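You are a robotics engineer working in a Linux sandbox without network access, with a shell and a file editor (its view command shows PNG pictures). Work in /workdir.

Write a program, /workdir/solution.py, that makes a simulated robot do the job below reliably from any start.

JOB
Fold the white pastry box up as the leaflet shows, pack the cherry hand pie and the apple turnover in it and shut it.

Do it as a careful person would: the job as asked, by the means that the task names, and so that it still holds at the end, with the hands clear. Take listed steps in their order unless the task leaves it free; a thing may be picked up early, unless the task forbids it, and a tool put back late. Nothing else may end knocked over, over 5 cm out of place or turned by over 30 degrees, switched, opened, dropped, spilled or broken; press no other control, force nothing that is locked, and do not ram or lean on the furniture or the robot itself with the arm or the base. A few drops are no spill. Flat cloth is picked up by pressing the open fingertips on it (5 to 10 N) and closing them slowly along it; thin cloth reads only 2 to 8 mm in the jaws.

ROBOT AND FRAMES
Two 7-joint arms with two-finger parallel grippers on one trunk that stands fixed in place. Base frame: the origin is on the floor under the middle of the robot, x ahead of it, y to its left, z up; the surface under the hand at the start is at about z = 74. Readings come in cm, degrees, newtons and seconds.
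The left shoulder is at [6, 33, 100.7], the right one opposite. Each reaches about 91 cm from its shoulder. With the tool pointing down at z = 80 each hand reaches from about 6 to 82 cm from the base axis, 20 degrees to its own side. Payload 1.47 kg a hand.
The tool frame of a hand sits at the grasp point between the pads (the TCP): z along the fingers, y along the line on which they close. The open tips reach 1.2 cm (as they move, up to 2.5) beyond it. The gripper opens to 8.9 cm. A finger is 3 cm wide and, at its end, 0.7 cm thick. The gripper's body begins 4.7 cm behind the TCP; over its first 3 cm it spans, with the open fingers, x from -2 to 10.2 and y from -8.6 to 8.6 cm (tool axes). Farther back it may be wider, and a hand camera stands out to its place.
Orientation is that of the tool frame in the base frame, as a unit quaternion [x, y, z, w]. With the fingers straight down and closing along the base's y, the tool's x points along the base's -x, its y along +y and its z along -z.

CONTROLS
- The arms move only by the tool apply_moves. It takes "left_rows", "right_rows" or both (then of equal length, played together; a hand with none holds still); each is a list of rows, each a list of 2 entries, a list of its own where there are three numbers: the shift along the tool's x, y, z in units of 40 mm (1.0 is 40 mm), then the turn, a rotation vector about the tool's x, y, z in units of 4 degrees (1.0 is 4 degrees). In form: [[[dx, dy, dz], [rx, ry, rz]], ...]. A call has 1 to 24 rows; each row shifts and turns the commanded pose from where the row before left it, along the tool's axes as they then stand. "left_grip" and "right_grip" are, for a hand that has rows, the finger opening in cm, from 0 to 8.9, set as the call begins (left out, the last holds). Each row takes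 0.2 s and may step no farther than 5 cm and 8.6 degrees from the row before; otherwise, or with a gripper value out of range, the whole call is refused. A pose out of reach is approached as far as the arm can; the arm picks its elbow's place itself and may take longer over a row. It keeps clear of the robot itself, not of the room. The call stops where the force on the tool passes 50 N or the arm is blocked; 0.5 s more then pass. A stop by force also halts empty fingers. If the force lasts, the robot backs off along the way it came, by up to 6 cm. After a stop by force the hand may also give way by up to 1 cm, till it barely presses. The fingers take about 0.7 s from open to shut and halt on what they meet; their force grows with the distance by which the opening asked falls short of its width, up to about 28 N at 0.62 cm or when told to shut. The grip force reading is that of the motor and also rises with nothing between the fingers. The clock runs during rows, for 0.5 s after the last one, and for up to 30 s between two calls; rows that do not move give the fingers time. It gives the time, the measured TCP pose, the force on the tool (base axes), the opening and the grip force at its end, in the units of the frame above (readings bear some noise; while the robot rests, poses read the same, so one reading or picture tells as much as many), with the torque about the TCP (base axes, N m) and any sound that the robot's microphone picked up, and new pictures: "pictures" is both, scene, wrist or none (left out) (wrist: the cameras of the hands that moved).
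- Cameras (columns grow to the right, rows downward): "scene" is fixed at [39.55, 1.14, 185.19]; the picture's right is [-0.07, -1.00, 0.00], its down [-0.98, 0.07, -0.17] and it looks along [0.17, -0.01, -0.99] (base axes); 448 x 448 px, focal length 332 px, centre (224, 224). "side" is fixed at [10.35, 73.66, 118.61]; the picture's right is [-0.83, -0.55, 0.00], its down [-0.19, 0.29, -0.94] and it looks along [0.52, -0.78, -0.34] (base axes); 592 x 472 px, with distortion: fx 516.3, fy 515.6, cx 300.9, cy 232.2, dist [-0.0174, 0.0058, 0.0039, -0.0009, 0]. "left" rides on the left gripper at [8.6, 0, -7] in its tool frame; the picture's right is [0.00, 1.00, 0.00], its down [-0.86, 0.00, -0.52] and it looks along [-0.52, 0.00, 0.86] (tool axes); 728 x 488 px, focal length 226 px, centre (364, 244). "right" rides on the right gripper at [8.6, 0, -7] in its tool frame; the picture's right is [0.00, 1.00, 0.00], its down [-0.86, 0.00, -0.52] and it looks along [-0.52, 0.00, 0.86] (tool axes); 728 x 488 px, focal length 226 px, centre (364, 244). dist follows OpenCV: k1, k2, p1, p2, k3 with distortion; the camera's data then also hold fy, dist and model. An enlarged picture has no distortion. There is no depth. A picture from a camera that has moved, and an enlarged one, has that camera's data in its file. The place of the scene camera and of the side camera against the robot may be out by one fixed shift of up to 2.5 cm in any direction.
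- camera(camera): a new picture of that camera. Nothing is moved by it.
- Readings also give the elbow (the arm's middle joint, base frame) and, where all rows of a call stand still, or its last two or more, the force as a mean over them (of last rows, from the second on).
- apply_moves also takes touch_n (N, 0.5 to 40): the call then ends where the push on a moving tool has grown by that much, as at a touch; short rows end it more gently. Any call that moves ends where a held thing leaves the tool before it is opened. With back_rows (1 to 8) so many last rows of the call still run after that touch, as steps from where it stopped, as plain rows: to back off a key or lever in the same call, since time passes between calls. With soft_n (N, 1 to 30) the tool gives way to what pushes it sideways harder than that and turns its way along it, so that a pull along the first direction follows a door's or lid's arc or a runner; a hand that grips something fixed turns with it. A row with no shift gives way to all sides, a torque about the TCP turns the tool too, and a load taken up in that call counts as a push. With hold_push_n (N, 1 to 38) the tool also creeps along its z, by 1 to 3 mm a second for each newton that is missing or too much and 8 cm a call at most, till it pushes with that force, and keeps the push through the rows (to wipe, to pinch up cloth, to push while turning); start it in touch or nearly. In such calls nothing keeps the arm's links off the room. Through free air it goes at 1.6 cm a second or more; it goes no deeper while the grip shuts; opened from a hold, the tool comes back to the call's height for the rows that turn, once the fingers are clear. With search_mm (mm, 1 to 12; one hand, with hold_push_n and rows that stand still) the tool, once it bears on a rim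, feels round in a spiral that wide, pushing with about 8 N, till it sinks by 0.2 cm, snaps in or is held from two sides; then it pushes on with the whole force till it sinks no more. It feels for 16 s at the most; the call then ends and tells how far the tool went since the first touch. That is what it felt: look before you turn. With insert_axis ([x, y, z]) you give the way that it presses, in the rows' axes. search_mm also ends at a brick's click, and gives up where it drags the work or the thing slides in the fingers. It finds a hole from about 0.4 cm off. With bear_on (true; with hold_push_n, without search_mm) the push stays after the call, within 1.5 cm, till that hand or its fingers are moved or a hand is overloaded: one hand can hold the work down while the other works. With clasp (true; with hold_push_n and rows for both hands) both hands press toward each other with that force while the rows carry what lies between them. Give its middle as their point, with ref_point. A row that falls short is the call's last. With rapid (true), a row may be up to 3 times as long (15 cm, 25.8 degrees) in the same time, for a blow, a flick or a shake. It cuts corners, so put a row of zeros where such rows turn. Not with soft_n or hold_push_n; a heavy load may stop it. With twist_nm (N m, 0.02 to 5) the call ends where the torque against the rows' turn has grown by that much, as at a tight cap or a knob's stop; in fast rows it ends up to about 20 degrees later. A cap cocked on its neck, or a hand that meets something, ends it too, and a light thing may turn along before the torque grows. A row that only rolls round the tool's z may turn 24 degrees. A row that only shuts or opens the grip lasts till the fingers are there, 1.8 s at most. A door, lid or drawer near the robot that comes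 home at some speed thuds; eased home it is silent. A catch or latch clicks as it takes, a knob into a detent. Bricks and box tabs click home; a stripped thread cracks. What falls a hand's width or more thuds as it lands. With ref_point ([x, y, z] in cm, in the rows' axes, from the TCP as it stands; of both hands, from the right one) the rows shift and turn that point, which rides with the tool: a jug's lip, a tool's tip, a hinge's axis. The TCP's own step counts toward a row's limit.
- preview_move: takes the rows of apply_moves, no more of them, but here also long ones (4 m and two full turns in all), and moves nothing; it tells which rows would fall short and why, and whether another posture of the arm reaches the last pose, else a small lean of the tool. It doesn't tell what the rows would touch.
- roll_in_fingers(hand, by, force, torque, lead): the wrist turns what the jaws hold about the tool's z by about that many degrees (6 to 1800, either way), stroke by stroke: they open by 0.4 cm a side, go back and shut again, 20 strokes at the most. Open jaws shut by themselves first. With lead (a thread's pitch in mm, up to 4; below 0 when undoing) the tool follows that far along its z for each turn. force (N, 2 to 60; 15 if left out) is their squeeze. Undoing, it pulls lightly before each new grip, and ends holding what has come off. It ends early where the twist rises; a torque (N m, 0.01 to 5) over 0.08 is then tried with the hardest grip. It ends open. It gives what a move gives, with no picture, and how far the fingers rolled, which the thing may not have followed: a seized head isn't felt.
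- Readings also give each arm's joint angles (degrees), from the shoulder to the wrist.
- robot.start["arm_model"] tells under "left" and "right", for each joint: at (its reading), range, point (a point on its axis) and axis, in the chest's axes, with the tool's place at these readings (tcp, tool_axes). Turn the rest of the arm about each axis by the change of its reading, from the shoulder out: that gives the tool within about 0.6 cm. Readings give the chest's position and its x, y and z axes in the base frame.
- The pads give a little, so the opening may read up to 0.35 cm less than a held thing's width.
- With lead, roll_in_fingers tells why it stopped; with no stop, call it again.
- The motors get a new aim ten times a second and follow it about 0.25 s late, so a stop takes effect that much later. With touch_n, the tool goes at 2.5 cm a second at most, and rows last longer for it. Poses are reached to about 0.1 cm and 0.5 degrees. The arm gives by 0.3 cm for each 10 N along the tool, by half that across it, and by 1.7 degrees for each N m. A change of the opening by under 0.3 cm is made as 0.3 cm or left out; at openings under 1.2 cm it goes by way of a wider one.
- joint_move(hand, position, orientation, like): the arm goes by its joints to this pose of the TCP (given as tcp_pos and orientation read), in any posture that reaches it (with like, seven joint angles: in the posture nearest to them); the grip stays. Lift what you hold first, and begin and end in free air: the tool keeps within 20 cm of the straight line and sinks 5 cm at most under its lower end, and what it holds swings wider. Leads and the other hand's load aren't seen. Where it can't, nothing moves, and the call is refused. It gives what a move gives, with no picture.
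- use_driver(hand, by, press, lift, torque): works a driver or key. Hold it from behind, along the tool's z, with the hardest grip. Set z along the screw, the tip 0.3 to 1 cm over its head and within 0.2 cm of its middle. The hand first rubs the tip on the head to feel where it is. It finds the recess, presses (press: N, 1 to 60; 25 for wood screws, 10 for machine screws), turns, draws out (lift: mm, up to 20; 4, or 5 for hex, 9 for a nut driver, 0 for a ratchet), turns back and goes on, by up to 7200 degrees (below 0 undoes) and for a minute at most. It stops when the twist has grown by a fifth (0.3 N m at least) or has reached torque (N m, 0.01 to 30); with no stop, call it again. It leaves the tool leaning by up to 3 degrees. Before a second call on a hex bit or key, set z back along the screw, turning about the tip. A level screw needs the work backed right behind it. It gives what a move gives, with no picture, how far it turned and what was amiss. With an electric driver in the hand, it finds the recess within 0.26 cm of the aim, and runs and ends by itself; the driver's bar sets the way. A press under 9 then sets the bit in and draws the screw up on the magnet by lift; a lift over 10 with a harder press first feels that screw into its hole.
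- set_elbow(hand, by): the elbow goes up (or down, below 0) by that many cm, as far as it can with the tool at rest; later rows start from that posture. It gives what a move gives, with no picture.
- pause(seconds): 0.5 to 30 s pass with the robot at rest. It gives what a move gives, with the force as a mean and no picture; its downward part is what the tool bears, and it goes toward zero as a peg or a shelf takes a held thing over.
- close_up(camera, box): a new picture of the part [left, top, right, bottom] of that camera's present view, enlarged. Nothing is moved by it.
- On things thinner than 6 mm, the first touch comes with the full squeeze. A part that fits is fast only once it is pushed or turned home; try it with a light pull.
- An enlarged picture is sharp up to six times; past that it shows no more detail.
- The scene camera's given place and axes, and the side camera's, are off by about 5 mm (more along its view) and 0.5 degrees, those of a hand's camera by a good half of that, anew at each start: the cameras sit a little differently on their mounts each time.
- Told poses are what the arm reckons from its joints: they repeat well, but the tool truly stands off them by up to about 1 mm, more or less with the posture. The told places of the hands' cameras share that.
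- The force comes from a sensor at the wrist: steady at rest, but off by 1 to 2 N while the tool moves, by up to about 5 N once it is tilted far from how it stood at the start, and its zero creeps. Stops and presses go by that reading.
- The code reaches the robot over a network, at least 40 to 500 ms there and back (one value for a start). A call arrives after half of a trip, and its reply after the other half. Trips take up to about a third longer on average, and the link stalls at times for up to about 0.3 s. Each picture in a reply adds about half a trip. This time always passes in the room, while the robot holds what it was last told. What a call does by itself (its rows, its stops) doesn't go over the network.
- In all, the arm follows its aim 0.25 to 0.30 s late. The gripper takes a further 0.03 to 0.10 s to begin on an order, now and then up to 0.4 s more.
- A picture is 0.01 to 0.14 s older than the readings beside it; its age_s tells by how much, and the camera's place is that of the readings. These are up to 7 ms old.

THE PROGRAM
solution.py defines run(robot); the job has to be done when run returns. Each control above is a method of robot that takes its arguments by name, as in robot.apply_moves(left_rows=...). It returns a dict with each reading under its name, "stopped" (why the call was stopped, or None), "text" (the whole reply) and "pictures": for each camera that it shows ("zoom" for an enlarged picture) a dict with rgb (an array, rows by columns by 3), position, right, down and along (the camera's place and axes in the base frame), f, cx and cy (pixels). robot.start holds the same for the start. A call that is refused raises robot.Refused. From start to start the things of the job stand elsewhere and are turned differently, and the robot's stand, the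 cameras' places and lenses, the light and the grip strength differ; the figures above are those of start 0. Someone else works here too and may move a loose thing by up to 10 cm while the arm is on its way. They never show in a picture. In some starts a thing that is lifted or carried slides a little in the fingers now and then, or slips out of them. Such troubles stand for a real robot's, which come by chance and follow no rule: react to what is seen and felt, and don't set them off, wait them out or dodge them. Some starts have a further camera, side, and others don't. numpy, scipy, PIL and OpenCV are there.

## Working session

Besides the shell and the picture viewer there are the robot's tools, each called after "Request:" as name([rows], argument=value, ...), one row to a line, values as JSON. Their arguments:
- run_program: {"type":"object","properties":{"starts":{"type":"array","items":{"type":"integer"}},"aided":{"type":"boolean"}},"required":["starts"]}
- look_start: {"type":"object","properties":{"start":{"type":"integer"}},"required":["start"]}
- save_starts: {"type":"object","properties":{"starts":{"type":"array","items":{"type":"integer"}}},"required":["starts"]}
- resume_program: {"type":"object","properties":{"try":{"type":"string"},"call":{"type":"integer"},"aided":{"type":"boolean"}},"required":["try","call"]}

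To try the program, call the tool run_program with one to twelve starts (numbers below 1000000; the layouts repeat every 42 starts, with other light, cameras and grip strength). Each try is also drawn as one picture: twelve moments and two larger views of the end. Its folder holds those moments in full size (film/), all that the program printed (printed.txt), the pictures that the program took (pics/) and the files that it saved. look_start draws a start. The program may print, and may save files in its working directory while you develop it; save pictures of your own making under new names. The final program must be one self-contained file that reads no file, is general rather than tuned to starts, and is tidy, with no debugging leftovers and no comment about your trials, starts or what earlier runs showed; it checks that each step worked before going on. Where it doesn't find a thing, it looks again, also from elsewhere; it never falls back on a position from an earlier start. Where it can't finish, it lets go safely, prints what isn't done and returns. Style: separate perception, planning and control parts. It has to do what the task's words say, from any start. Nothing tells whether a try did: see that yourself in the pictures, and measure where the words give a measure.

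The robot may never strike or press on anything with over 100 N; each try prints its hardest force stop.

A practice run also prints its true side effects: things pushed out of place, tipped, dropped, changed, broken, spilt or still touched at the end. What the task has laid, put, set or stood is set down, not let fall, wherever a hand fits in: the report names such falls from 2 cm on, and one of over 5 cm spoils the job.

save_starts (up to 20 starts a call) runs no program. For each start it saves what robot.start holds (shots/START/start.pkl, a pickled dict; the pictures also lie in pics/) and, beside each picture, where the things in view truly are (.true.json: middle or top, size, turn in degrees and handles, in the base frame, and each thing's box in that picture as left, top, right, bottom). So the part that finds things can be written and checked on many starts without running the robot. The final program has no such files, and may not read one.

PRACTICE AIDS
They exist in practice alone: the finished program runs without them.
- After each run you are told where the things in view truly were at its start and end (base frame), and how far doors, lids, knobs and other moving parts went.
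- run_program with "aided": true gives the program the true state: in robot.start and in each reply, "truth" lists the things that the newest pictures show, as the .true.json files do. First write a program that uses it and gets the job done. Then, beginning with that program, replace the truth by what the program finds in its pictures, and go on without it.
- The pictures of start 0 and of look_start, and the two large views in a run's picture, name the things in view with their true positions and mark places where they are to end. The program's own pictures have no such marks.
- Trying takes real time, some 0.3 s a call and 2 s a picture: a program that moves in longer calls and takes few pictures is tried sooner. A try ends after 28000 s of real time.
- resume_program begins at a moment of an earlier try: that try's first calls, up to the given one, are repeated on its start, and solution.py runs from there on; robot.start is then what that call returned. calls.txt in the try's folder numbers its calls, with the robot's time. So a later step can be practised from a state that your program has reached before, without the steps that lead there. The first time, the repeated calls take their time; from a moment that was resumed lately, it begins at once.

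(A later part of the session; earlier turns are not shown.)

```bash
cd /workdir && cat src/d_plan.py
```

```text
# ======================================================================
# Planning
# ======================================================================

Stations = namedtuple("Stations", "tray lid packing")

UPRIGHT_REACH = 68.5
SLOT_U, SLOT_V = 3.6, -0.8


def plan_stations(edge, table, sense):
    """Where the box lies while the tray is folded, while the lid is lifted, and from then on.

    At the first two the near panels hang over the table's edge, so that a finger
    gets under them.  The nearer the edge is, the farther the lid has to lie from
    the shoulder of the hand that lifts it.
    """
    def station(x, y, heading=90.0):
        return Box((x, sense * y, table), sense * heading)

    return Stations(tray=station(edge + 10.8, np.interp(edge, [27.0, 42.0], [-1.0, -8.0])),
                    lid=station(edge + 9.8, np.interp(edge, [27.0, 32.0, 37.0, 42.0], [-37.0, -33.0, -25.0, -12.0])),
                    packing=station(edge + np.interp(edge, [34.0, 42.0], [12.5, 10.5]),
                                    np.interp(edge, [27.0, 42.0], [-10.0, 3.0]),
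                                    np.interp(edge, [36.0, 42.0], [90.0, 95.0])))


def blank_areas(box):
    """Rectangles (box, u range, v range) that cover the flat blank."""
    return [(box, (-14.6, 14.6), (-14.6, 14.6)), (box, (-13.5, 13.5), (14.6, 31.5)), (box, (-8.7, 8.7), (-20.2, 36.2))]


def work_areas(blank, stations):
    """Rectangles on the table over which the card or the fingers pass."""
    areas = [area for share in np.linspace(0.2, 1.0, 5) for area in blank_areas(blank.towards(stations.tray, share))]
    areas += [(stations.tray, (-15.0, 19.0), (-14.0, 14.0)), (stations.tray, (-3.0, 3.0), (-26.0, 0.0))]
    return areas + lid_areas(stations.tray, stations)


def lid_areas(box, stations):
    """Rectangles over which the card or the fingers pass once the tray is folded."""
    places = [box.towards(stations.lid, 0.5), stations.lid, stations.lid.towards(stations.packing, 0.5), stations.packing]
    areas = [area for place in places
             for area in ((place, (-9.5, 9.5), (-11.0, 36.2)), (place, (-13.5, 13.5), (15.0, 31.5)))]
    return areas + [(stations.packing, (0.0, 16.0), (25.0, 36.0)), (stations.packing, (-3.0, 3.0), (-26.0, 43.0))]


def clearance(points, areas):
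    """How far some points stay from the nearest of some rectangles."""
    gaps = []
    for box, across, along in areas:
        u, v, _ = box.local(points).T
        gaps.append(np.hypot(u - np.clip(u, *across), v - np.clip(v, *along)).min())
    return min(gaps)


def parking_spot(arm, pastry, areas, edge):
    """The nearest spot in reach that is clear of the work and of the things at the back of the table."""
    room = np.array([(x, y, 0.0) for x in (-2.6, 2.6) for y in (-4.8, 0.0, 4.8)])
    spots = [np.array([edge + depth, arm.side * y, pastry.centre[2]])
             for depth in np.arange(8.0, 33.1, 1.0) for y in np.arange(20.0, 50.1, 2.0)]
    best = max((spot for spot in spots if arm.reach(spot) < UPRIGHT_REACH - 0.5),
               key=lambda spot: (min(clearance(spot + room, areas), 3.0), -np.linalg.norm(spot - pastry.centre)))
    return Pastry(pastry.name, best, np.cross(UP, AHEAD))


def drag_spots(blank, goal, front, rear, edge):
    """For each hand a spot on the blank that it can press on all the way to the goal."""
    def usable(arm, spot):
        return all(point[0] > edge + 3.0 and arm.reach(point) < UPRIGHT_REACH
                   for point in (blank.at(*spot), goal.at(*spot)))

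    choices = {front: [(u, v) for v in (-17.0, -12.0, -7.0) for u in (0.0, -6.0, 6.0)],
               rear: [(u, v) for v in (27.0, 22.0, 17.0) for u in (0.0, 6.0, -6.0)]}
    spots = {arm: next((spot for spot in options if usable(arm, spot)), None) for arm, options in choices.items()}
    if None in spots.values():
        raise Trouble("the blank lies out of reach")
    return spots


def sweep(first, last, step):
    return np.linspace(first, last, int(np.ceil(abs(last - first) / step)) + 1)


def survey_pose(arm, y=27.0):
    """A pose from which a hand's camera sees its half of the table."""
    return np.array([45.0, arm.side * y, 112.0]), aim(leaning(-AHEAD, 24.0), AHEAD)


def look_pose(box, v, height):
    """A pose from which a hand's camera sees the whole width of the box."""
    return box.at(-1.6, v, height), aim(-UP, box.u)


def peer_pose(arm, point, distance=16.0):
    """A pose with the fingers pointing at a spot on the table."""
    outward = unit(level(point - arm.shoulder))
    fingers = leaning(-outward, np.interp(arm.reach(point), [62.0, 88.0], [0.0, 35.0]))
    return point - distance * fingers, aim(fingers, outward)


def fold_pose(hinge, inward, length, angle, tilt, camera, depth=1.5, floor=None):
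    """The tool pose that holds a panel at an angle with the blade's narrow side.

    The panel turns about a level crease through `hinge`, towards `inward`.  Its
    edge rests on the blade `depth` above the end till the panel lies along the
    blade; from there on the blade's corner bears on its face.  `camera` is +1
    if the camera leads and -1 if it trails.  The blade stays above `floor`.
    """
    panel = -inward * cosd(angle) + UP * sind(angle)
    outside = -inward * sind(angle) - UP * cosd(angle)
    fingers = leaning(-inward, tilt)
    corner = hinge + length * panel + CARD / 2 * outside
    if angle >= 90 - tilt:
        corner = corner - depth * panel
    elif floor is None:
        corner = corner + depth * fingers
    else:
        corner = corner + min(depth, (corner[2] - floor - 2 * BLADE_HALF_WIDTH * sind(tilt)) / cosd(tilt)) * fingers
    return pose_at(corner, aim(fingers, camera * inward), (camera * BLADE_HALF_WIDTH, 0.0, TIP))


def blank_lift_pose(box, angle):
    """The blade under the near edge of the blank, which turns about the far side's crease."""
    pose = fold_pose(box.at(HALF_U, 4.0, CARD / 2), box.u, 2 * HALF_U + SIDE_HEIGHT, angle, 20.0, 1, 1.8)
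    return shifted(pose, 0.15 * box.u)


def side_pose(box, side, angle):
    """The blade against a side wall."""
    hinge = box.at(side * HALF_U, -4.0 * side, CARD / 2)
    if side == FAR:
        return fold_pose(hinge, -box.u, SIDE_HEIGHT, angle, 0.0, -1, floor=box.origin[2] + 0.2)
    return shifted(fold_pose(hinge, box.u, SIDE_HEIGHT, angle, 20.0, 1), 0.15 * (angle < 62) * box.u)


def upright_pose(box, side, distance):
    """The blade at a distance from where a side wall stands when it is upright."""
    return pose_at(box.at(side * (HALF_U + CARD / 2 + BLADE_HALF_WIDTH + distance), -4.0, 3.0), aim(-UP, box.u))


def ear_pose(box, side, end, angle):
    """The blade against an ear, along the ear's crease."""
    outward, onward, slope = side * box.u, end * box.v, box.angles[SIDE[side]]
    crease = outward * cosd(slope) + UP * sind(slope)
    inward = -outward * sind(slope) + UP * cosd(slope)
    ear = onward * cosd(angle) + inward * sind(angle)
    outside = onward * sind(angle) - inward * cosd(angle)
    axes = aim(-crease, box.u)
    reach = BLADE_HALF_WIDTH * abs(outside @ axes[:, 0]) + 1.2 * abs(outside @ axes[:, 1])
    root = box.at(side * HALF_U, end * EAR_V, CARD / 2)
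    return pose_at(root + 3.0 * crease + 3.6 * ear + (reach + CARD / 2) * outside, axes)


def side_grip(box):
    """The jaws astride the near side, and the way up that side."""
    slope = box.angles[SIDE[NEAR]]
    upward = box.along(-cosd(slope), 0.0, sind(slope))
    return (box.at(-HALF_U, 3.0) + 4.2 * upward, aim(-upward * cosd(25.0) - box.v * sind(25.0), box.v)), upward


def front_wall_pose(box, angle):
    """The blade against the end of the front wall, while the inner wall is still in line with it."""
    return fold_pose(box.at(0.0, -HALF_V, CARD / 2), box.v, 11.0, angle, 20.0, -1, 1.8, box.origin[2] + 0.2)


def inner_wall_grip(box, front, bend, distance=5.6):
    """The jaws astride the inner wall, which is bent against the front wall."""
    point = box.at(0.0, -HALF_V, CARD / 2)
    for length, angle in ((WALL_HEIGHT, front), (RIM, front + bend / 2), (distance, front + bend)):
        point = point + length * box.rising(180.0 - angle)
    return point, aim(leaning(-box.v, 90.0 - front - bend), box.u)


def jaw_pose(box, finger, v, w, gap, tilt=0.0):
    """Open jaws across the front wall, with the inner (+1) or outer (-1) finger's end at a place."""
    axes = aim(leaning(-box.v, tilt), box.u)
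    return pose_at(box.at(5.0, v, w), axes, (0.0, finger * np.sign(axes[:, 1] @ box.v) * gap / 2, TIP))


def rim_press_pose(box):
    """The blade just over the rim of the front wall, clear of the hand that holds that wall."""
    return pose_at(box.at(-5.0, -8.7, 7.0), aim(leaning(box.along(-0.7, 0.7), 28.0), -box.v))


def tray_grip(box):
    """The jaws astride the locked front wall."""
    return box.at(0.0, -HALF_V + RIM / 2, 5.0), aim(-UP, box.u)


def lid_slope(box):
    """The slope of the line from the back wall's foot to the lid's end."""
    return box.angles["back wall"] + 0.76 * box.angles["lid"]


def lid_point(box, slope, u, v, above=0.0):
    """A point of the lid while it is in line with the back wall."""
    return box.at(u, HALF_V, CARD / 2) + (v - HALF_V) * box.rising(slope) + above * box.rising(slope + 90.0)


def lid_lift_pose(box, slope):
    """The blade under the front edge of the near wing, which hangs over the table's edge."""
    away, tilt = box.along(-0.34, 0.94), 38.0
    axes = aim(leaning(away, tilt), -away)
    share = np.clip((slope - (78.0 - tilt)) / 12.0, 0.0, 1.0)
    beyond = (1 - share) * axes[:, 2] + share * unit(0.3 * box.u - box.rising(slope))
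    return pose_at(lid_point(box, slope, -12.4, 29.7, -CARD / 2) + 2.0 * beyond, axes, (BLADE_HALF_WIDTH, 0.0, TIP))


def lid_press_pose(box, slope):
    """The blade on the inside of the lid."""
    axes = aim(leaning(-box.v, 20.0), box.u)
    spot = (0.0, -FINGER_THICKNESS * np.sign(axes[:, 1] @ box.v), TIP)
    return pose_at(lid_point(box, slope, 0.0, 19.0, 0.1), axes, spot)


def wing_pose(box, side, angle):
    """The blade against a wing of the lid, which lies flat on the table."""
    tilt = np.interp(angle, [60.0, 130.0], [22.0, 0.0]) if side == NEAR else 0.0
    floor = box.origin[2] + 0.15 if side == FAR else None
    hinge = box.at(side * LID_HALF_U, 27.0, CARD / 2)
    return fold_pose(hinge, -side * box.u, WING_HEIGHT, angle, tilt, -side, 1.6, floor)


def wing_grip(box, angle):
    """The jaws astride the end of the far wing, with the fingers along its crease."""
    slope = lid_slope(box)
    outward = box.u * cosd(angle) + box.rising(slope + 90.0) * sind(angle)
    return lid_point(box, slope, LID_HALF_U, 30.0) + 3.2 * outward, aim(-box.rising(slope), outward)


def flap_grip(box, angle):
    """The jaws astride the flap; the hand stays steep enough to be clear of the table."""
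    slope = lid_slope(box)
    return (lid_point(box, slope, 0.0, FLAP_V) + 4.0 * box.rising(slope + angle),
            aim(-box.rising(max(slope + angle, 28.0)), box.u))


def lid_end_pose(box, slope):
    """The blade under the end of the lid."""
    hinge = box.at(0.0, HALF_V, CARD / 2)
    return fold_pose(hinge, -box.v, FLAP_V - HALF_V, slope, 45.0, 1, 1.0, box.origin[2] + 0.3)


def lid_face_pose(box, back, lid, distance, tilt, camera=1):
    """The blade's corner on the outside of the lid; `camera` is +1 if the camera leads and -1 if it trails."""
    slope = back + lid
    point = (box.at(0.0, HALF_V, CARD / 2) + WALL_HEIGHT * box.rising(back) + distance * box.rising(slope)
             + CARD / 2 * box.rising(slope - 90.0))
    return pose_at(point, aim(leaning(box.v, tilt), -camera * box.v), (camera * BLADE_HALF_WIDTH, 0.0, TIP))


def tuck_pose(box, lid, flap):
    """The blade's corner on the outside of the flap, with the back wall upright."""
    point = (box.at(0.0, HALF_V, CARD / 2 + WALL_HEIGHT) + LID_LENGTH * box.rising(90.0 + lid)
             + 1.8 * box.rising(90.0 + lid + flap) + CARD / 2 * box.rising(lid + flap))
    return pose_at(point, aim(leaning(-box.v, 20.0), -box.v), (-BLADE_HALF_WIDTH, 0.0, TIP))


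def backstop_pose(box, end):
    """The blade's corner against the outside of the front or back wall."""
    height, tilt = (3.0, 40.0) if end == FRONT else (4.3, 22.0)
    return pose_at(box.at(0.0, end * (HALF_V + 0.17), height), aim(leaning(end * box.v, tilt), end * box.v),
                   (-BLADE_HALF_WIDTH, 0.0, TIP))


def pastry_grip(arm, pastry, twist=0.0):
    """The jaws astride a pastry, with the wrist as near to a twist as its stop allows."""
    poses = [(pastry.centre + 2.6 * UP, aim(-UP, sign * pastry.direction)) for sign in (1, -1)]
    return min(poses, key=lambda pose: abs(arm.twist(*pose) - np.clip(twist, -55.0, 55.0)))


def rake_path(arm, pastry):
    """Two poses between which the parted fingers draw a far pastry into reach."""
    outward = unit(level(pastry.centre - arm.shoulder))
    behind = pastry.centre + (np.max((pastry.outline - pastry.centre) @ outward) + 1.4) * outward
    tilt = np.interp(arm.reach(behind), [75.0, 86.0, 90.0], [25.0, 48.0, 60.0])
    start = pose_at(behind + 0.7 * UP, aim(leaning(-outward, tilt), outward), (-BLADE_HALF_WIDTH, 0.0, TIP))
    return start, shifted(start, -(arm.reach(pastry.centre) - UPRIGHT_REACH + 5.0) * outward)


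def way_into(box, start, slot):
    """Points over the table from a pastry to its slot, round the upright lid, and how many of them lie low."""
    u, v, _ = box.local(start)
    if max(abs(u), abs(v)) < HALF_U + 7.0 and v < HALF_V:
        return [start, slot], 1
    if v > 8.0:
        low = [box.at(17.2, v)] if u < 17.2 and v > 21.0 else []
        return [start, *low, box.at(17.2, 8.0), box.at(14.8, 1.8), box.at(8.8, SLOT_V), slot], 2 + len(low)
    share = (HALF_U + 7.0) / max(abs(u), abs(v))
    return [start, box.at(share * u, min(share * v, 1.8)), slot], 2
```

```bash
cd /workdir && sed -n 1,330p src/e_job.py
```

```text
# ======================================================================
# The job
# ======================================================================


class Job:
    """The steps of the job.  The front hand works at the front wall, the rear hand at the lid."""

    def __init__(self, robot):
        self.body = Body(robot)
        self.eyes = Eyes(self.body)
        self.table = TABLE_HEIGHT
        self.box = self.edge = self.stations = self.front = self.rear = self.holder = None
        self.pastries = {}
        self.steps = [
            ("finding the blank and the pastries", self.survey),
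            ("laying the blank at the table's edge", self.lay_blank),
            ("folding the sides up", self.fold_sides),
            ("turning the ears in", self.fold_ears),
            ("raising the front wall", self.raise_front_wall),
            ("locking the inner wall", self.lock_inner_wall),
            ("raising the back wall", self.raise_back_wall),
            ("folding the lid's wings and flap", self.fold_lid),
            ("standing the lid up", self.stand_lid),
            (f"packing the {PIE}", lambda: self.pack(PIE)),
            (f"packing the {TURNOVER}", lambda: self.pack(TURNOVER)),
            ("shutting the box", self.shut)]

    # ----- means that many steps share -----

    def angle(self, crease):
        return self.box.angles[crease]

    def expect(self, angles):
        self.box.angles.update(angles)

    def other(self, arm):
        return self.rear if arm is self.front else self.front

    def withdraw(self, *arms):
        """Take some hands to where they look at the box."""
        standing = self.angle("back wall") > 30.0 and self.angle("lid") < 80.0
        height = 33.0 if standing else 25.0
        if self.holder in arms:
            self.holder = None
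        self.body.withdraw({arm: look_pose(self.box, -14.0 if arm is self.front else 20.0, height) for arm in arms},
                           self.table + height - 8.0)

    def look(self, *arms):
        """Measure the box from above with some hands, by default with those that do not hold it."""
        arms = arms or [arm for arm in self.body.arms if arm is not self.holder]
        self.withdraw(*arms)
        box = self.eyes.measure(self.box, arms)
        if box is None and len(arms) < 2:
            return self.look(*self.body.arms)
        if box is None:
            box = self.eyes.search(self.box)
        if box is None:
            raise Trouble("the box is not to be seen")
        self.box = box

    def hold(self, arm):
        """Pin the base to the table with one hand, and measure the box with the other."""
        if self.holder is not arm:
            end = FRONT if arm is self.front else BACK
            self.press(arm, pose_at(self.box.at(0.0, 4.0 * end), aim(leaning(end * self.box.v, 22.0), end * self.box.v)))

    def press(self, arm, pose, force=20.0):
        """Press on the card with one hand, and measure the box with the other."""
        other = self.other(arm)
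        if self.holder is other:
            self.withdraw(other)
        self.holder = None
        arm.travel(shifted(pose, 1.1 * UP), self.table + 15.0, grip=0.0)
        arm.bear(force)
        self.holder = arm
        self.look()
        if self.holder is not arm or np.linalg.norm(level(arm.tip - pose[0] - TIP * pose[1][:, 2])) > 2.5:
            raise Trouble("the box moved away under the hand")

    def back_off(self):
        """Part the fingers and lift the hands, the upper one first, each towards its own shoulder."""
        self.holder = None
        for arm in sorted(self.body.arms, key=lambda arm: -arm.tip[2]):
            position, _ = arm.pose
            homeward = unit(level(arm.shoulder - position)) * np.clip(arm.reach(position) - 40.0, 0.0, 8.0)
            rise = np.clip(self.table + 33.0 - position[2], 0.0, 16.0) * UP
            arm.stay(3, grip=float(np.clip(arm.gap + 1.2, 3.0, 8.9)))
            try:
                arm.move([shifted(arm.pose, 0.5 * rise), shifted(arm.pose, rise + homeward)], 2.0)
            except Trouble:
                arm.straighten((position + rise + homeward, aim(-UP, AHEAD)))

    def repeat(self, action, done, failure, tries=3):
        """Do something till the box shows that it has worked."""
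        for attempt in range(tries):
            if done():
                return
            try:
                action(attempt)
            except Trouble as trouble:
                print(f"Trying again, as {trouble}.")
                self.back_off()
                self.look(*self.body.arms)
        if not done():
            raise Trouble(failure)

    def lies_at(self, station, distance=0.6, angle=2.5):
        offset = self.box.offset(station)
        return offset[0] < distance and offset[1] < angle

    # ----- getting ready -----

    def survey(self):
        """Find the blank, the pastries and the table's edge."""
        for y in (27.0, 15.0, 40.0):
            self.body.withdraw({arm: survey_pose(arm, y) for arm in self.body.arms}, 105.0)
            blank, pastries = self.eyes.survey(self.table)
            self.box = self.box or blank
            self.pastries.update(pastries)
            if self.box and len(self.pastries) == 2:
                break
        else:
            raise Trouble("they are not all to be seen")
        self.front, self.rear = self.body.arms[::-self.box.sense]
        self.feel_table()
        self.stations = plan_stations(self.edge, self.table, self.box.sense)
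        self.calibrate()

    def feel_table(self):
        """Touch the table's near edge and its top, away from the blank."""
        areas = blank_areas(self.box)
        y = max((-2.0, 2.0, -10.0, 10.0, -18.0, 18.0),
                key=lambda y: min(8.0, clearance([(x, y, 0.0) for x in range(22, 42, 4)], areas)))
        arm, axes = self.body.right if y > 0 else self.body.left, aim(-UP, AHEAD)
        aside = self.other(arm)
        self.body.move({arm: arm.route(pose_at([22.0, y, self.table + 2.0], axes), self.table + 15.0),
                        aside: aside.route(survey_pose(aside, 35.0), self.table + 15.0)})
        if arm.shift(-3.0 * UP, SLOW, touch_n=3.0) or not arm.shift(28.0 * AHEAD, SLOW, touch_n=3.0):
            raise Trouble("the table's edge is not to be felt")
        arm.shift(-0.6 * AHEAD, SLOW)
        arm.shift(1.2 * AHEAD, 0.1, touch_n=2.0)
        self.edge = arm.tip[0] + BLADE_HALF_WIDTH
        arm.move([shifted(arm.pose, shift) for shift in (-AHEAD, 2.0 * UP - AHEAD, 2.0 * UP + 2.5 * AHEAD)], STEADY)
        if not arm.shift(-2.0 * UP, 0.1, touch_n=2.0):
            raise Trouble("the table's top is not to be felt")
        if abs(arm.tip[2] - self.table) > 0.25:
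            self.table = self.box.origin[2] = arm.tip[2]

    def calibrate(self):
        """Look at the flat blank from several sides, to learn how the hands' cameras sit."""
        views = []
        for spin, height in ((70.0, 14.0), (-70.0, 14.0), (0.0, 24.0)):
            paths = {}
            for arm, v in ((self.front, -12.0), (self.rear, 26.0)):
                point = self.box.at(0.0, v, height)
                outward = unit(level(point - arm.shoulder))
                point = point - outward * max(0.0, arm.reach(point) - 64.0)
                paths[arm] = arm.route((point, aim(-UP, turn(UP, spin) @ outward)), self.table + 14.0)
            self.body.move(paths)
            views += [self.eyes.view(arm) for arm in self.body.arms]
        self.box = self.eyes.calibrate(self.box, views) or self.box

    def clear(self, areas):
        """Move the pastries out of the way of the work."""
        for name in self.pastries:
            for _ in range(3):
                if clearance(self.pastries[name].outline, areas) > 1.5:
                    break
                self.park(name, areas)

    def lay_blank(self):
        """Slide the blank to where its near side hangs over the table's edge."""
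        def slide(_):
            self.clear(work_areas(self.box, self.stations))
            self.look(*self.body.arms)
            blank, goal = self.box, self.stations.tray
            spots = drag_spots(blank, goal, self.front, self.rear, self.edge)

            def poses(box, height):
                return {arm: pose_at(box.at(*spot, height), aim(-UP, box.u)) for arm, spot in spots.items()}

            self.body.move({arm: arm.route(pose, self.table + 10.0) for arm, pose in poses(blank, 2.0).items()})
            self.body.move({arm: [pose] for arm, pose in poses(blank, 0.6).items()}, SLOW)
            self.body.move({arm: [arm.pose] for arm in spots}, settle=3, hold_push_n=15.0)
            way = [poses(blank.towards(goal, share), 0.0) for share in np.linspace(0.2, 1.0, 5)]
            self.body.move({arm: [(level(stop[arm][0]) + arm.pose[0][2] * UP, stop[arm][1]) for stop in way]
                            for arm in spots}, 1.0, hold_push_n=15.0)
            self.box = blank.towards(goal)
            self.look(*self.body.arms)

        self.repeat(slide, lambda: self.lies_at(self.stations.tray, 1.3, 3.0), "the blank does not slide", 4)

    # ----- the tray -----

    def fold_sides(self):
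        def crease_far_side(attempt):
            """Lift the rest of the blank against the far side, which then stands off the table."""
            box = self.box
            self.press(self.front, pose_at(box.at(13.0, -4.0), aim(-UP, -box.v)), 15.0)
            box, top = self.box, 55.0 + 10.0 * attempt
            self.rear.travel(shifted(blank_lift_pose(box, 0.0), -1.7 * box.u), self.table + 10.0)
            self.rear.move([blank_lift_pose(box, angle) for angle in sweep(0.0, top, 2.0)], 1.0, settle=2)
            self.rear.move([blank_lift_pose(box, angle) for angle in sweep(top, 0.0, 3.5)], 1.5)
            self.rear.shift(-2.0 * box.u)
            self.expect({SIDE[FAR]: 19.0})
            self.look(*self.body.arms)

        def fold(side, attempt):
            arm = self.front if side == FAR else self.rear
            self.hold(self.other(arm))
            box, start = self.box, min(self.angle(SIDE[side]), 70.0)
            arm.travel(shifted(side_pose(box, side, start), 1.5 * side * box.u), self.table + 10.0)
            arm.move([side_pose(box, side, angle) for angle in sweep(start, 172.0, 6.0)], 1.0, settle=8 + 15 * attempt)
            arm.move([side_pose(box, side, angle) for angle in sweep(172.0, 76.0, 10.0)], 1.5)
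            self.expect({SIDE[side]: 88.0, EAR[side, FRONT]: -34.0, EAR[side, BACK]: -34.0})
            self.look()

        self.repeat(crease_far_side, lambda: self.angle(SIDE[FAR]) > 12.0, "the far side stays flat")
        for side in (FAR, NEAR):
            self.repeat(lambda attempt: fold(side, attempt), lambda: self.angle(SIDE[side]) > 78.0,
                        f"the {SIDE[side]} does not stay up")

    def fold_ear(self, side, end, top, rest, dwell):
        """Sweep an ear in past its place; it springs back to about `rest`."""
        arm = self.front if end == FRONT else self.rear
        self.hold(self.other(arm))
        box, start = self.box, self.angle(EAR[side, end]) - 30.0
        arm.travel(ear_pose(box, side, end, start), self.table + 10.0)
        arm.move([ear_pose(box, side, end, angle) for angle in sweep(start, top, 10.0)], STEADY, settle=dwell)
        arm.move([ear_pose(box, side, end, angle) for angle in sweep(top, rest - 12.0, 12.0)], 1.5)
        self.expect({EAR[side, end]: rest})
        self.look()

    def fold_ears(self):
        for end in (BACK, FRONT):
            for side in (NEAR, FAR):
                self.repeat(lambda attempt: self.fold_ear(side, end, 152.0, 79.0, 2 + 10 * attempt),
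                            lambda: self.angle(EAR[side, end]) > 65.0, f"the {EAR[side, end]} does not stay in")

    def raise_front_wall(self):
        def crease(attempt):
            """Tip the tray up against the front wall, which then stands off the table."""
            self.press(self.front, pose_at(self.box.at(0.0, -13.0), aim(leaning(-self.box.v, 15.0), self.box.u)), 15.0)
            box, top = self.box, 42.0 + 8.0 * attempt
            grip, upward = side_grip(box)

            def tipped(first, last):
                return [swung(grip, box.at(0.0, -HALF_V, CARD / 2), np.cross(box.v, UP), angle)
                        for angle in sweep(first, last, 4.0)]

            self.rear.move(self.rear.route(shifted(grip, 5.0 * upward), self.table + 12.0), grip=4.0)
            self.rear.move(grip, 1.5)
            self.rear.stay(grip=0.0)
            self.rear.move(tipped(0.0, top), STEADY, settle=3)
            self.rear.move(tipped(top, 12.0), 1.5)
            self.holder = None
            self.front.shift(box.along(0.0, -4.0, 9.0))
            self.rear.move(tipped(12.0, 0.0), 1.5)
            self.rear.stay(grip=3.0)
            self.rear.shift(7.0 * upward)
            self.expect({"front wall": 14.0})
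            self.look()

        def lift(attempt):
            self.hold(self.rear)
            box, start = self.box, self.angle("front wall")
            self.front.travel(shifted(front_wall_pose(box, start), -2.0 * box.v), self.table + 14.0)
            self.front.move([front_wall_pose(box, angle) for angle in sweep(start, 90.0, 5.0)], STEADY,
                            settle=2 + 10 * attempt)
            self.front.shift(box.along(0.0, -9.0, 2.0), 2.0)
            self.expect({"front wall": 44.0})
            self.look()

        self.repeat(crease, lambda: self.angle("front wall") > 8.0, "the front wall stays flat")
        self.repeat(lift, lambda: self.angle("front wall") > 33.0, "the front wall does not stay up")

    def lock_inner_wall(self):
        def bend(attempt):
            """Pinch the inner wall and turn it against the front wall."""
            self.hold(self.rear)
            box, arm = self.box, self.front
            front, start = self.angle("front wall") + 3.0, self.angle("rim") + self.angle("inner wall")

            def turning(first, last, count):
                return [inner_wall_grip(box, *angles) for angles in np.linspace(first, last, count)]

            arm.move(arm.route(inner_wall_grip(box, front, start, 11.0), self.table + 16.0), grip=4.5)
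            arm.move(inner_wall_grip(box, front, start), 1.5)
            arm.stay(grip=0.0)
            arm.move(turning((front, start), (23.0, 89.0), 14), 1.0, settle=10 + 10 * attempt)
            arm.move(turning((23.0, 89.0), (40.0, 45.0), 6), 1.0)
            arm.stay(grip=4.0)
            arm.move(inner_wall_grip(box, 40.0, 45.0, 10.0), 2.0)
            self.expect({"front wall": 44.0, "rim": 0.0, "inner wall": 40.0})
            self.look()

        def square(side):
            """Push a side upright, so that its ear does not stand in the inner wall's way."""
            self.front.travel(upright_pose(self.box, side, 2.5), self.table + 14.0)
            self.front.move(upright_pose(self.box, side, -0.25), SLOW, settle=8)
            self.front.move(upright_pose(self.box, side, 1.5), STEADY)

        def roll(_):
            """Roll the inner wall over the ears with one hand and press its tabs home with the other."""
            self.hold(self.rear)
            for side in (NEAR, FAR):
                square(side)
            self.look()
            box, arm, clicks = self.box, self.front, self.body.clicks
            arm.travel(jaw_pose(box, 1, -17.0, 7.2, 4.4, 28.0), self.table + 16.0, grip=4.4)
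            over = ((-10.0, 7.6, 30.0), (-7.5, 7.0, 35.0), (-5.7, 6.7, 33.0), (-5.3, 5.0, 22.0),
                    (-5.1, 4.0, 15.0), (-5.0, 3.0, 10.0), (-5.0, 2.3, 5.0))
            if arm.move([jaw_pose(box, 1, v, w, 4.4, tilt) for v, w, tilt in over], SLOW, touch_n=16.0):
                raise Trouble("the inner wall catches on the ears")
            for gap, v, w in ((3.2, -9.4, 1.8), (2.2, -9.4, 1.6), (1.3, -9.3, 1.5), (0.75, -9.15, 1.5)):
                arm.move(jaw_pose(box, -1, v, w, gap), 0.5, grip=gap, settle=2)
            self.holder = None
            pusher = rim_press_pose(box)
            self.rear.move(self.rear.route(shifted(pusher, box.along(-3.0, 10.0, 5.0)), self.table + 14.0)
                           + [shifted(pusher, 2.0 * UP), pusher])
            self.rear.shift(-1.8 * UP, 0.15, touch_n=3.0)
            for _ in range(14):
                if self.body.clicks >= clicks + 2 or self.rear.force[2] > 32.0:
                    break
                if self.rear.force[2] > 19.0 and arm.squeeze < 10.0:
                    arm.stay(grip=0.0)
                    arm.stay(4)
                else:
                    self.rear.shift(-0.3 * UP, 0.15, settle=1)
```

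```bash
cd /workdir && sed -n 330,620p src/e_job.py
```

```text
                    self.rear.shift(-0.3 * UP, 0.15, settle=1)
            self.rear.move([shifted(pusher, UP), shifted(pusher, box.along(-3.0, 10.0, 5.0))], 2.0)
            arm.stay(2, grip=3.0)
            arm.shift(8.0 * UP)
            if self.body.clicks > clicks:
                self.expect({"front wall": 90.0, "rim": 90.0, "inner wall": 90.0, SIDE[NEAR]: 90.0, SIDE[FAR]: 90.0,
                             EAR[NEAR, FRONT]: 90.0, EAR[FAR, FRONT]: 90.0})
            else:
                self.expect({"front wall": 52.0, "rim": 28.0, "inner wall": 76.0})
            self.look()

        self.repeat(bend, lambda: self.angle("rim") + self.angle("inner wall") > 28.0, "the inner wall stays straight")
        self.repeat(roll, lambda: self.angle("front wall") > 82.0, "the tabs do not click home")

    # ----- the lid -----

    def carry(self, station):
        """Slide the box to a station by its front wall."""
        def slide(_):
            if self.holder:
                self.look(*self.body.arms)
            box, arm = self.box, self.front
            self.rear.move(self.rear.route(look_pose(max(box, station, key=lambda place: place.origin @ box.v),
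                                                     24.0, 33.0), self.table + 33.0))
            arm.move(arm.route(shifted(tray_grip(box), 5.0 * UP), self.table + 12.0), grip=4.0)
            arm.move(tray_grip(box), 2.0)
            arm.stay(grip=0.0)
            arm.move(tray_grip(station), 1.5)
            arm.stay(grip=3.0)
            arm.shift(6.0 * UP)
            self.box = box.towards(station)
            self.look()

        self.repeat(slide, lambda: self.lies_at(station), "the box does not slide")

    def raise_back_wall(self):
        def lift(attempt):
            self.hold(self.front)
            box, arm, start = self.box, self.rear, max(0.0, self.angle("back wall") - 4.0)
            arm.travel(shifted(lid_lift_pose(box, start), box.along(-1.0, 2.8)), self.table + 8.0 + 0.4 * start)
            arm.move([lid_lift_pose(box, slope) for slope in sweep(start, 92.0, 3.5)], STEADY, settle=15 + 20 * attempt)
            arm.move([lid_lift_pose(box, slope) for slope in sweep(92.0, 35.0, 6.0)], 1.5)
            arm.shift(box.along(-3.0, 5.0))
            self.expect({"back wall": 27.0})
            self.look()

        for side in (NEAR, FAR):
            self.repeat(lambda attempt: self.fold_ear(side, BACK, 168.0, 94.0, 10 + 15 * attempt),
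                        lambda: self.angle(EAR[side, BACK]) > 88.0, f"the {EAR[side, BACK]} does not stay in")
        self.carry(self.stations.lid)
        self.repeat(lift, lambda: self.angle("back wall") > 17.0, "the back wall falls flat again")

    def turn_panel(self, crease, grip, top, rest):
        """Pinch a panel of the raised lid and turn it about its crease; it springs back to about `rest`."""
        self.hold(self.front)
        box, arm, start = self.box, self.rear, self.angle(crease)
        first = grip(box, start)
        arm.move(arm.route(shifted(first, -7.0 * first[1][:, 2]), self.table + 18.0), grip=5.0)
        arm.move(first, 1.5)
        arm.stay(grip=0.0)
        arm.move([grip(box, angle) for angle in sweep(start, top, 7.0)], 1.0, settle=5)
        arm.move([grip(box, angle) for angle in sweep(top, rest, 8.0)], 1.0)
        arm.stay(2, grip=3.5)
        arm.shift(-6.0 * arm.pose[1][:, 2], 2.0)
        self.expect({crease: rest})
        self.look()

    def fold_lid(self):
        def limp_wings():
            return [side for side in (NEAR, FAR) if self.angle(WING[side]) < 88.0]

        def fold_wings(attempt):
            """Lay the lid flat on the table with one hand and sweep its wings over with the other."""
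            box, arm, slope = self.box, self.rear, lid_slope(self.box)
            arm.move(arm.route(look_pose(box, 30.0, 18.0), self.table + 18.0))
            self.holder = None
            self.front.move(self.front.route(lid_press_pose(box, slope + 15.0), self.table + 16.0))
            self.front.move([lid_press_pose(box, angle) for angle in sweep(slope + 15.0, 3.0, 6.0)], SLOW)
            self.front.bear(15.0)
            for side in limp_wings():
                start = max(0.0, self.angle(WING[side]) - 10.0)
                arm.travel(shifted(wing_pose(box, side, start), 2.0 * side * box.u), self.table + 12.0)
                arm.move([wing_pose(box, side, angle) for angle in sweep(start, 172.0, 6.0)], 1.0, settle=8 + 20 * attempt)
                arm.move([wing_pose(box, side, angle) for angle in sweep(172.0, 70.0, 10.0)], 1.5)
                self.expect({WING[side]: 95.0})
            arm.shift(box.along(0.0, 2.0, 15.0))
            self.front.move([lid_press_pose(box, angle) for angle in sweep(8.0, 40.0, 8.0)], STEADY)
            self.expect({"back wall": 0.8 * self.angle("back wall")})
            self.look()

        self.repeat(lambda attempt: self.turn_panel(WING[FAR], wing_grip, 85.0, 44.0),
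                    lambda: self.angle(WING[FAR]) > 28.0, "the far wing stays flat")
        self.repeat(lambda attempt: self.turn_panel("flap", flap_grip, 110.0 + 10.0 * attempt, 60.0),
                    lambda: self.angle("flap") > 48.0, "the flap does not stay up")
        self.repeat(fold_wings, lambda: not limp_wings(), "the wings do not stay up")

    def steady_tray(self):
        """Set the front hand against the front wall, so that the tray does not slide when the lid is pushed."""
        stop = backstop_pose(self.box, FRONT)
        self.front.travel(shifted(stop, -1.5 * self.box.v), self.table + 14.0)
        self.front.move(stop, SLOW)

    def stand_lid(self):
        def crease(attempt):
            """Push the lid over the tray and let it come back."""
            box, arm, slope = self.box, self.rear, min(lid_slope(self.box), 42.0) - 2.0
            self.steady_tray()
            arm.travel(shifted(lid_end_pose(box, slope), 5.0 * box.v), self.table + max(22.0, 0.6 * lid_slope(box)))
            over = [(back, 3.0, 14.6, 40.0) for back in sweep(50.0, 90.0, 4.0)]
            over += [(90.0, lid, 12.0, np.interp(lid, [0.0, 60.0], [40.0, 20.0])) for lid in sweep(3.0, 70.0, 3.0)]
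            arm.move([lid_end_pose(box, angle) for angle in sweep(slope, 45.0, 4.0)]
                     + [lid_face_pose(box, *place) for place in over], 1.2, settle=2)
            arm.stay(5 + 9 * attempt)
            arm.move([lid_face_pose(box, *place) for place in np.linspace(over[-1], (40.0, 30.0, 12.0, 40.0), 10)], 1.5)
            arm.shift(4.0 * box.v)
            self.front.shift(-1.5 * box.v)
            self.expect({"back wall": 46.0, "lid": 37.0})
            self.look()

        self.carry(self.stations.packing)
        self.repeat(crease, lambda: self.angle("back wall") + self.angle("lid") > 62.0, "the lid does not stay up")

    # ----- the pastries -----

    def hand_for(self, pastry):
        return min(self.body.arms, key=lambda arm: arm.reach(pastry.centre))

    def spot(self, name, arm):
        """Look for a pastry from where a hand is, and then from elsewhere."""
        pastry = self.eyes.pastry(name, arm, self.pastries[name].centre)
        for y in (27.0, 15.0, 40.0):
            if pastry:
                break
            self.body.withdraw({hand: survey_pose(hand, y) for hand in self.body.arms}, self.table + 33.0)
            pastry = self.eyes.pastries(self.table).get(name)
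        if not pastry:
            raise Trouble(f"the {name} is not to be seen")
        self.pastries[name] = pastry
        return pastry

    def height_over(self, point):
        """The height at which a hand may go to a point."""
        by_lid = self.angle("back wall") > 30.0 and np.linalg.norm(level(point - self.box.at(0.0, 5.0))) < 22.0
        return self.table + (33.0 if by_lid else 12.0)

    def pick(self, name, twist):
        """Take a pastry up gently, drawing it into reach first.  Returns the hand that holds it."""
        for _ in range(8):
            pastry = self.pastries[name]
            arm = self.hand_for(pastry)
            if arm.reach(pastry.centre) > UPRIGHT_REACH:
                arm.move(arm.route(peer_pose(arm, pastry.centre), self.table + 12.0), grip=3.0)
                if np.linalg.norm(self.spot(name, arm).centre - pastry.centre) < 3.0:
                    self.rake(arm, name)
                continue
            above = shifted(pastry_grip(arm, pastry, twist(arm)), 10.0 * UP)
            arm.move(arm.route(above, self.height_over(pastry.centre)), grip=7.2)
            if np.linalg.norm(self.spot(name, arm).centre - pastry.centre) > 2.5:
                continue
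            grip = pastry_grip(arm, self.pastries[name], arm.twist(*arm.pose))
            arm.move(arm.glide(arm.pose, shifted(grip, 3.0 * UP)), 2.5)
            if not arm.move(grip, SLOW, touch_n=2.5) and arm.close_gently(6.1, 9):
                return arm
            arm.stay(grip=7.2)
            arm.shift(10.0 * UP)
        raise Trouble(f"the {name} cannot be taken up")

    def rake(self, arm, name):
        pastry = self.pastries[name]
        start, end = rake_path(arm, pastry)
        arm.move(arm.route(shifted(start, 2.5 * UP), self.table + 6.0))
        if not arm.move(start, SLOW, touch_n=2.5):
            arm.move(end, 1.0)
            self.pastries[name] = pastry._replace(centre=pastry.centre + 0.85 * (end[0] - start[0]))
            arm.shift(1.5 * unit(start[0] - end[0]) + 0.5 * UP, 2.0)
        arm.shift(4.0 * UP)

    def set_down(self, arm, name, points, low, direction, floor):
        """Carry the held pastry along some points and lay it down.  Only the first `low` points lie low."""
        position, axes = arm.pose
        turned = arm.glide((position, axes), (level(points[low - 1]) + position[2] * UP, aim(-UP, direction)))
        stops = [level(point) + position[2] * UP for point in points]
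        path = [(position + 1.2 * UP, axes)]
        length = np.cumsum([0.0] + [np.linalg.norm(b - a) for a, b in zip(stops[:low - 1], stops[1:low])])
        for share, (_, attitude) in zip(np.arange(1, len(turned) + 1) / len(turned), turned):
            place = [np.interp(share * length[-1], length, column) for column in np.transpose(stops[:low])]
            path.append((place + (1.2 if low > 1 else 7.0) * UP, attitude))
        if low < len(points):
            path += [(stop + 7.0 * UP, turned[-1][1]) for stop in stops[low - 1:]]
        try:
            arm.move(path, 2.0, loaded=True)
            arm.move((stops[-1] + floor * UP, turned[-1][1]), 1.0, loaded=True)
        except Trouble as trouble:
            print(f"The {name} was not carried all the way, as {trouble}.")
            if arm.squeeze > 0.8:
                arm.move((level(arm.pose[0]) + (position[2] + CARD) * UP, arm.pose[1]), SLOW, touch_n=2.5)
        arm.stay(2, grip=arm.gap + 1.0)
        self.pastries[name] = Pastry(name, level(arm.pose[0]) + self.table * UP, arm.pose[1][:, 0])
        arm.shift(11.0 * UP, 2.5)
        self.spot(name, arm)

    def park(self, name, areas):
        arm = self.pick(name, lambda hand: 0.0)
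        spot = parking_spot(arm, self.pastries[name], areas + blank_areas(self.box), self.edge)
        direction = pastry_grip(arm, spot, arm.twist(*arm.pose))[1][:, 0]
        self.set_down(arm, name, [arm.pose[0], spot.centre], 2, direction, 0.05)

    def packed(self, name):
        return np.abs(self.box.local(self.pastries[name].outline)[:, :2]).max() < 8.0

    def pack(self, name):
        def put_in(_):
            box = self.box
            taken = [box.local(self.pastries[other].centre)[0] for other in self.pastries
                     if other != name and self.packed(other)]
            from_behind = box.local(self.pastries[name].centre)[1] > 0.0
            slot = box.at(SLOT_U * (-np.sign(taken[0]) if taken else 1 if from_behind else -1), SLOT_V)
            self.body.withdraw({hand: survey_pose(hand, 38.0) for hand in self.body.arms}, self.table + 33.0)
            arm = self.pick(name, lambda hand: hand.twist(slot, aim(-UP, -box.v)))
            self.set_down(arm, name, *way_into(box, arm.pose[0], slot), -box.v, CARD + 0.05)

        self.repeat(put_in, lambda: self.packed(name), f"the {name} is not in the box", 4)

    # ----- shutting -----

    def is_shut(self):
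        return self.angle("back wall") > 80.0 and self.angle("lid") > 85.0

    def lower_lid(self):
        """Push the back wall upright first, so that the wings pass the ears, and then the lid over the tray."""
        box, back, lid = self.box, self.angle("back wall"), self.angle("lid")
        tilt = max(22.0, 102.0 - back - lid)
        way = [*np.linspace((back, lid, 2.0, tilt), (90.0, max(lid, 48.0), 2.0, 22.0), 10),
               (90.0, max(lid, 60.0), 3.5, 20.0), (90.0, 66.0, 6.0, 20.0), (90.0, 66.0, 12.0, 20.0)]
        path = [lid_face_pose(box, *place, camera=-1) for place in way]
        self.steady_tray()
        self.rear.travel(shifted(path[0], 3.5 * box.v), self.table + 33.0)
        if self.rear.move(path, 0.8, settle=2, touch_n=25.0):
            raise Trouble("the wings catch on the tray")

    def shut(self):
        def tuck(_):
            self.look(*self.body.arms)
            self.stand_lid()
            box = self.box
            self.lower_lid()
            self.front.shift(box.along(0.0, -4.0, 10.0))
            self.front.move(tuck_pose(box, 62.0, 40.0))
            self.front.move([tuck_pose(box, 66.0, flap) for flap in sweep(50.0, 72.0, 4.0)], SLOW)
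            stop = backstop_pose(box, BACK)
            self.rear.move([shifted(self.rear.pose, box.along(0.0, 4.0, 4.0)), shifted(stop, box.along(0.0, 2.0, 8.0)),
                            shifted(stop, 2.0 * box.v)])
            self.rear.move(stop, 0.5)
            way = ((66.0, 90.0), (68.0, 104.0), (76.0, 104.0), (81.0, 100.0), (81.0, 88.0))
            self.front.move([tuck_pose(box, lid, flap) for lid, flap in way], 0.3, settle=1)
            self.front.shift(box.along(0.0, -2.0, 0.2), 0.5)
            self.rear.shift(box.along(0.0, 6.0, 8.0))
            self.front.shift(box.along(0.0, -3.0, 9.0))
            self.front.move([pose_at(box.at(0.0, -6.0, height), aim(-UP, -box.v)) for height in (14.0, 10.0)])
            self.front.move(pose_at(box.at(0.0, -6.0, 5.3), aim(-UP, -box.v)), 0.3, touch_n=8.0)
            self.expect({"back wall": 88.0, "lid": 92.0, "flap": 87.0})
            self.look()

        self.repeat(tuck, self.is_shut, "the lid does not stay shut")

    def let_go(self):
        try:
            self.back_off()
        except Trouble as trouble:
            print(f"The hands are not clear, as {trouble}.")


def run(robot):
    job = Job(robot)
    for index, (_, step) in enumerate(job.steps):
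        try:
            step()
        except Trouble as trouble:
            job.let_go()
            print(f"Stopped, as {trouble}. Not done: {'; '.join(name for name, _ in job.steps[index:])}.")
            return
    print("The box is folded, packed and shut.")
```

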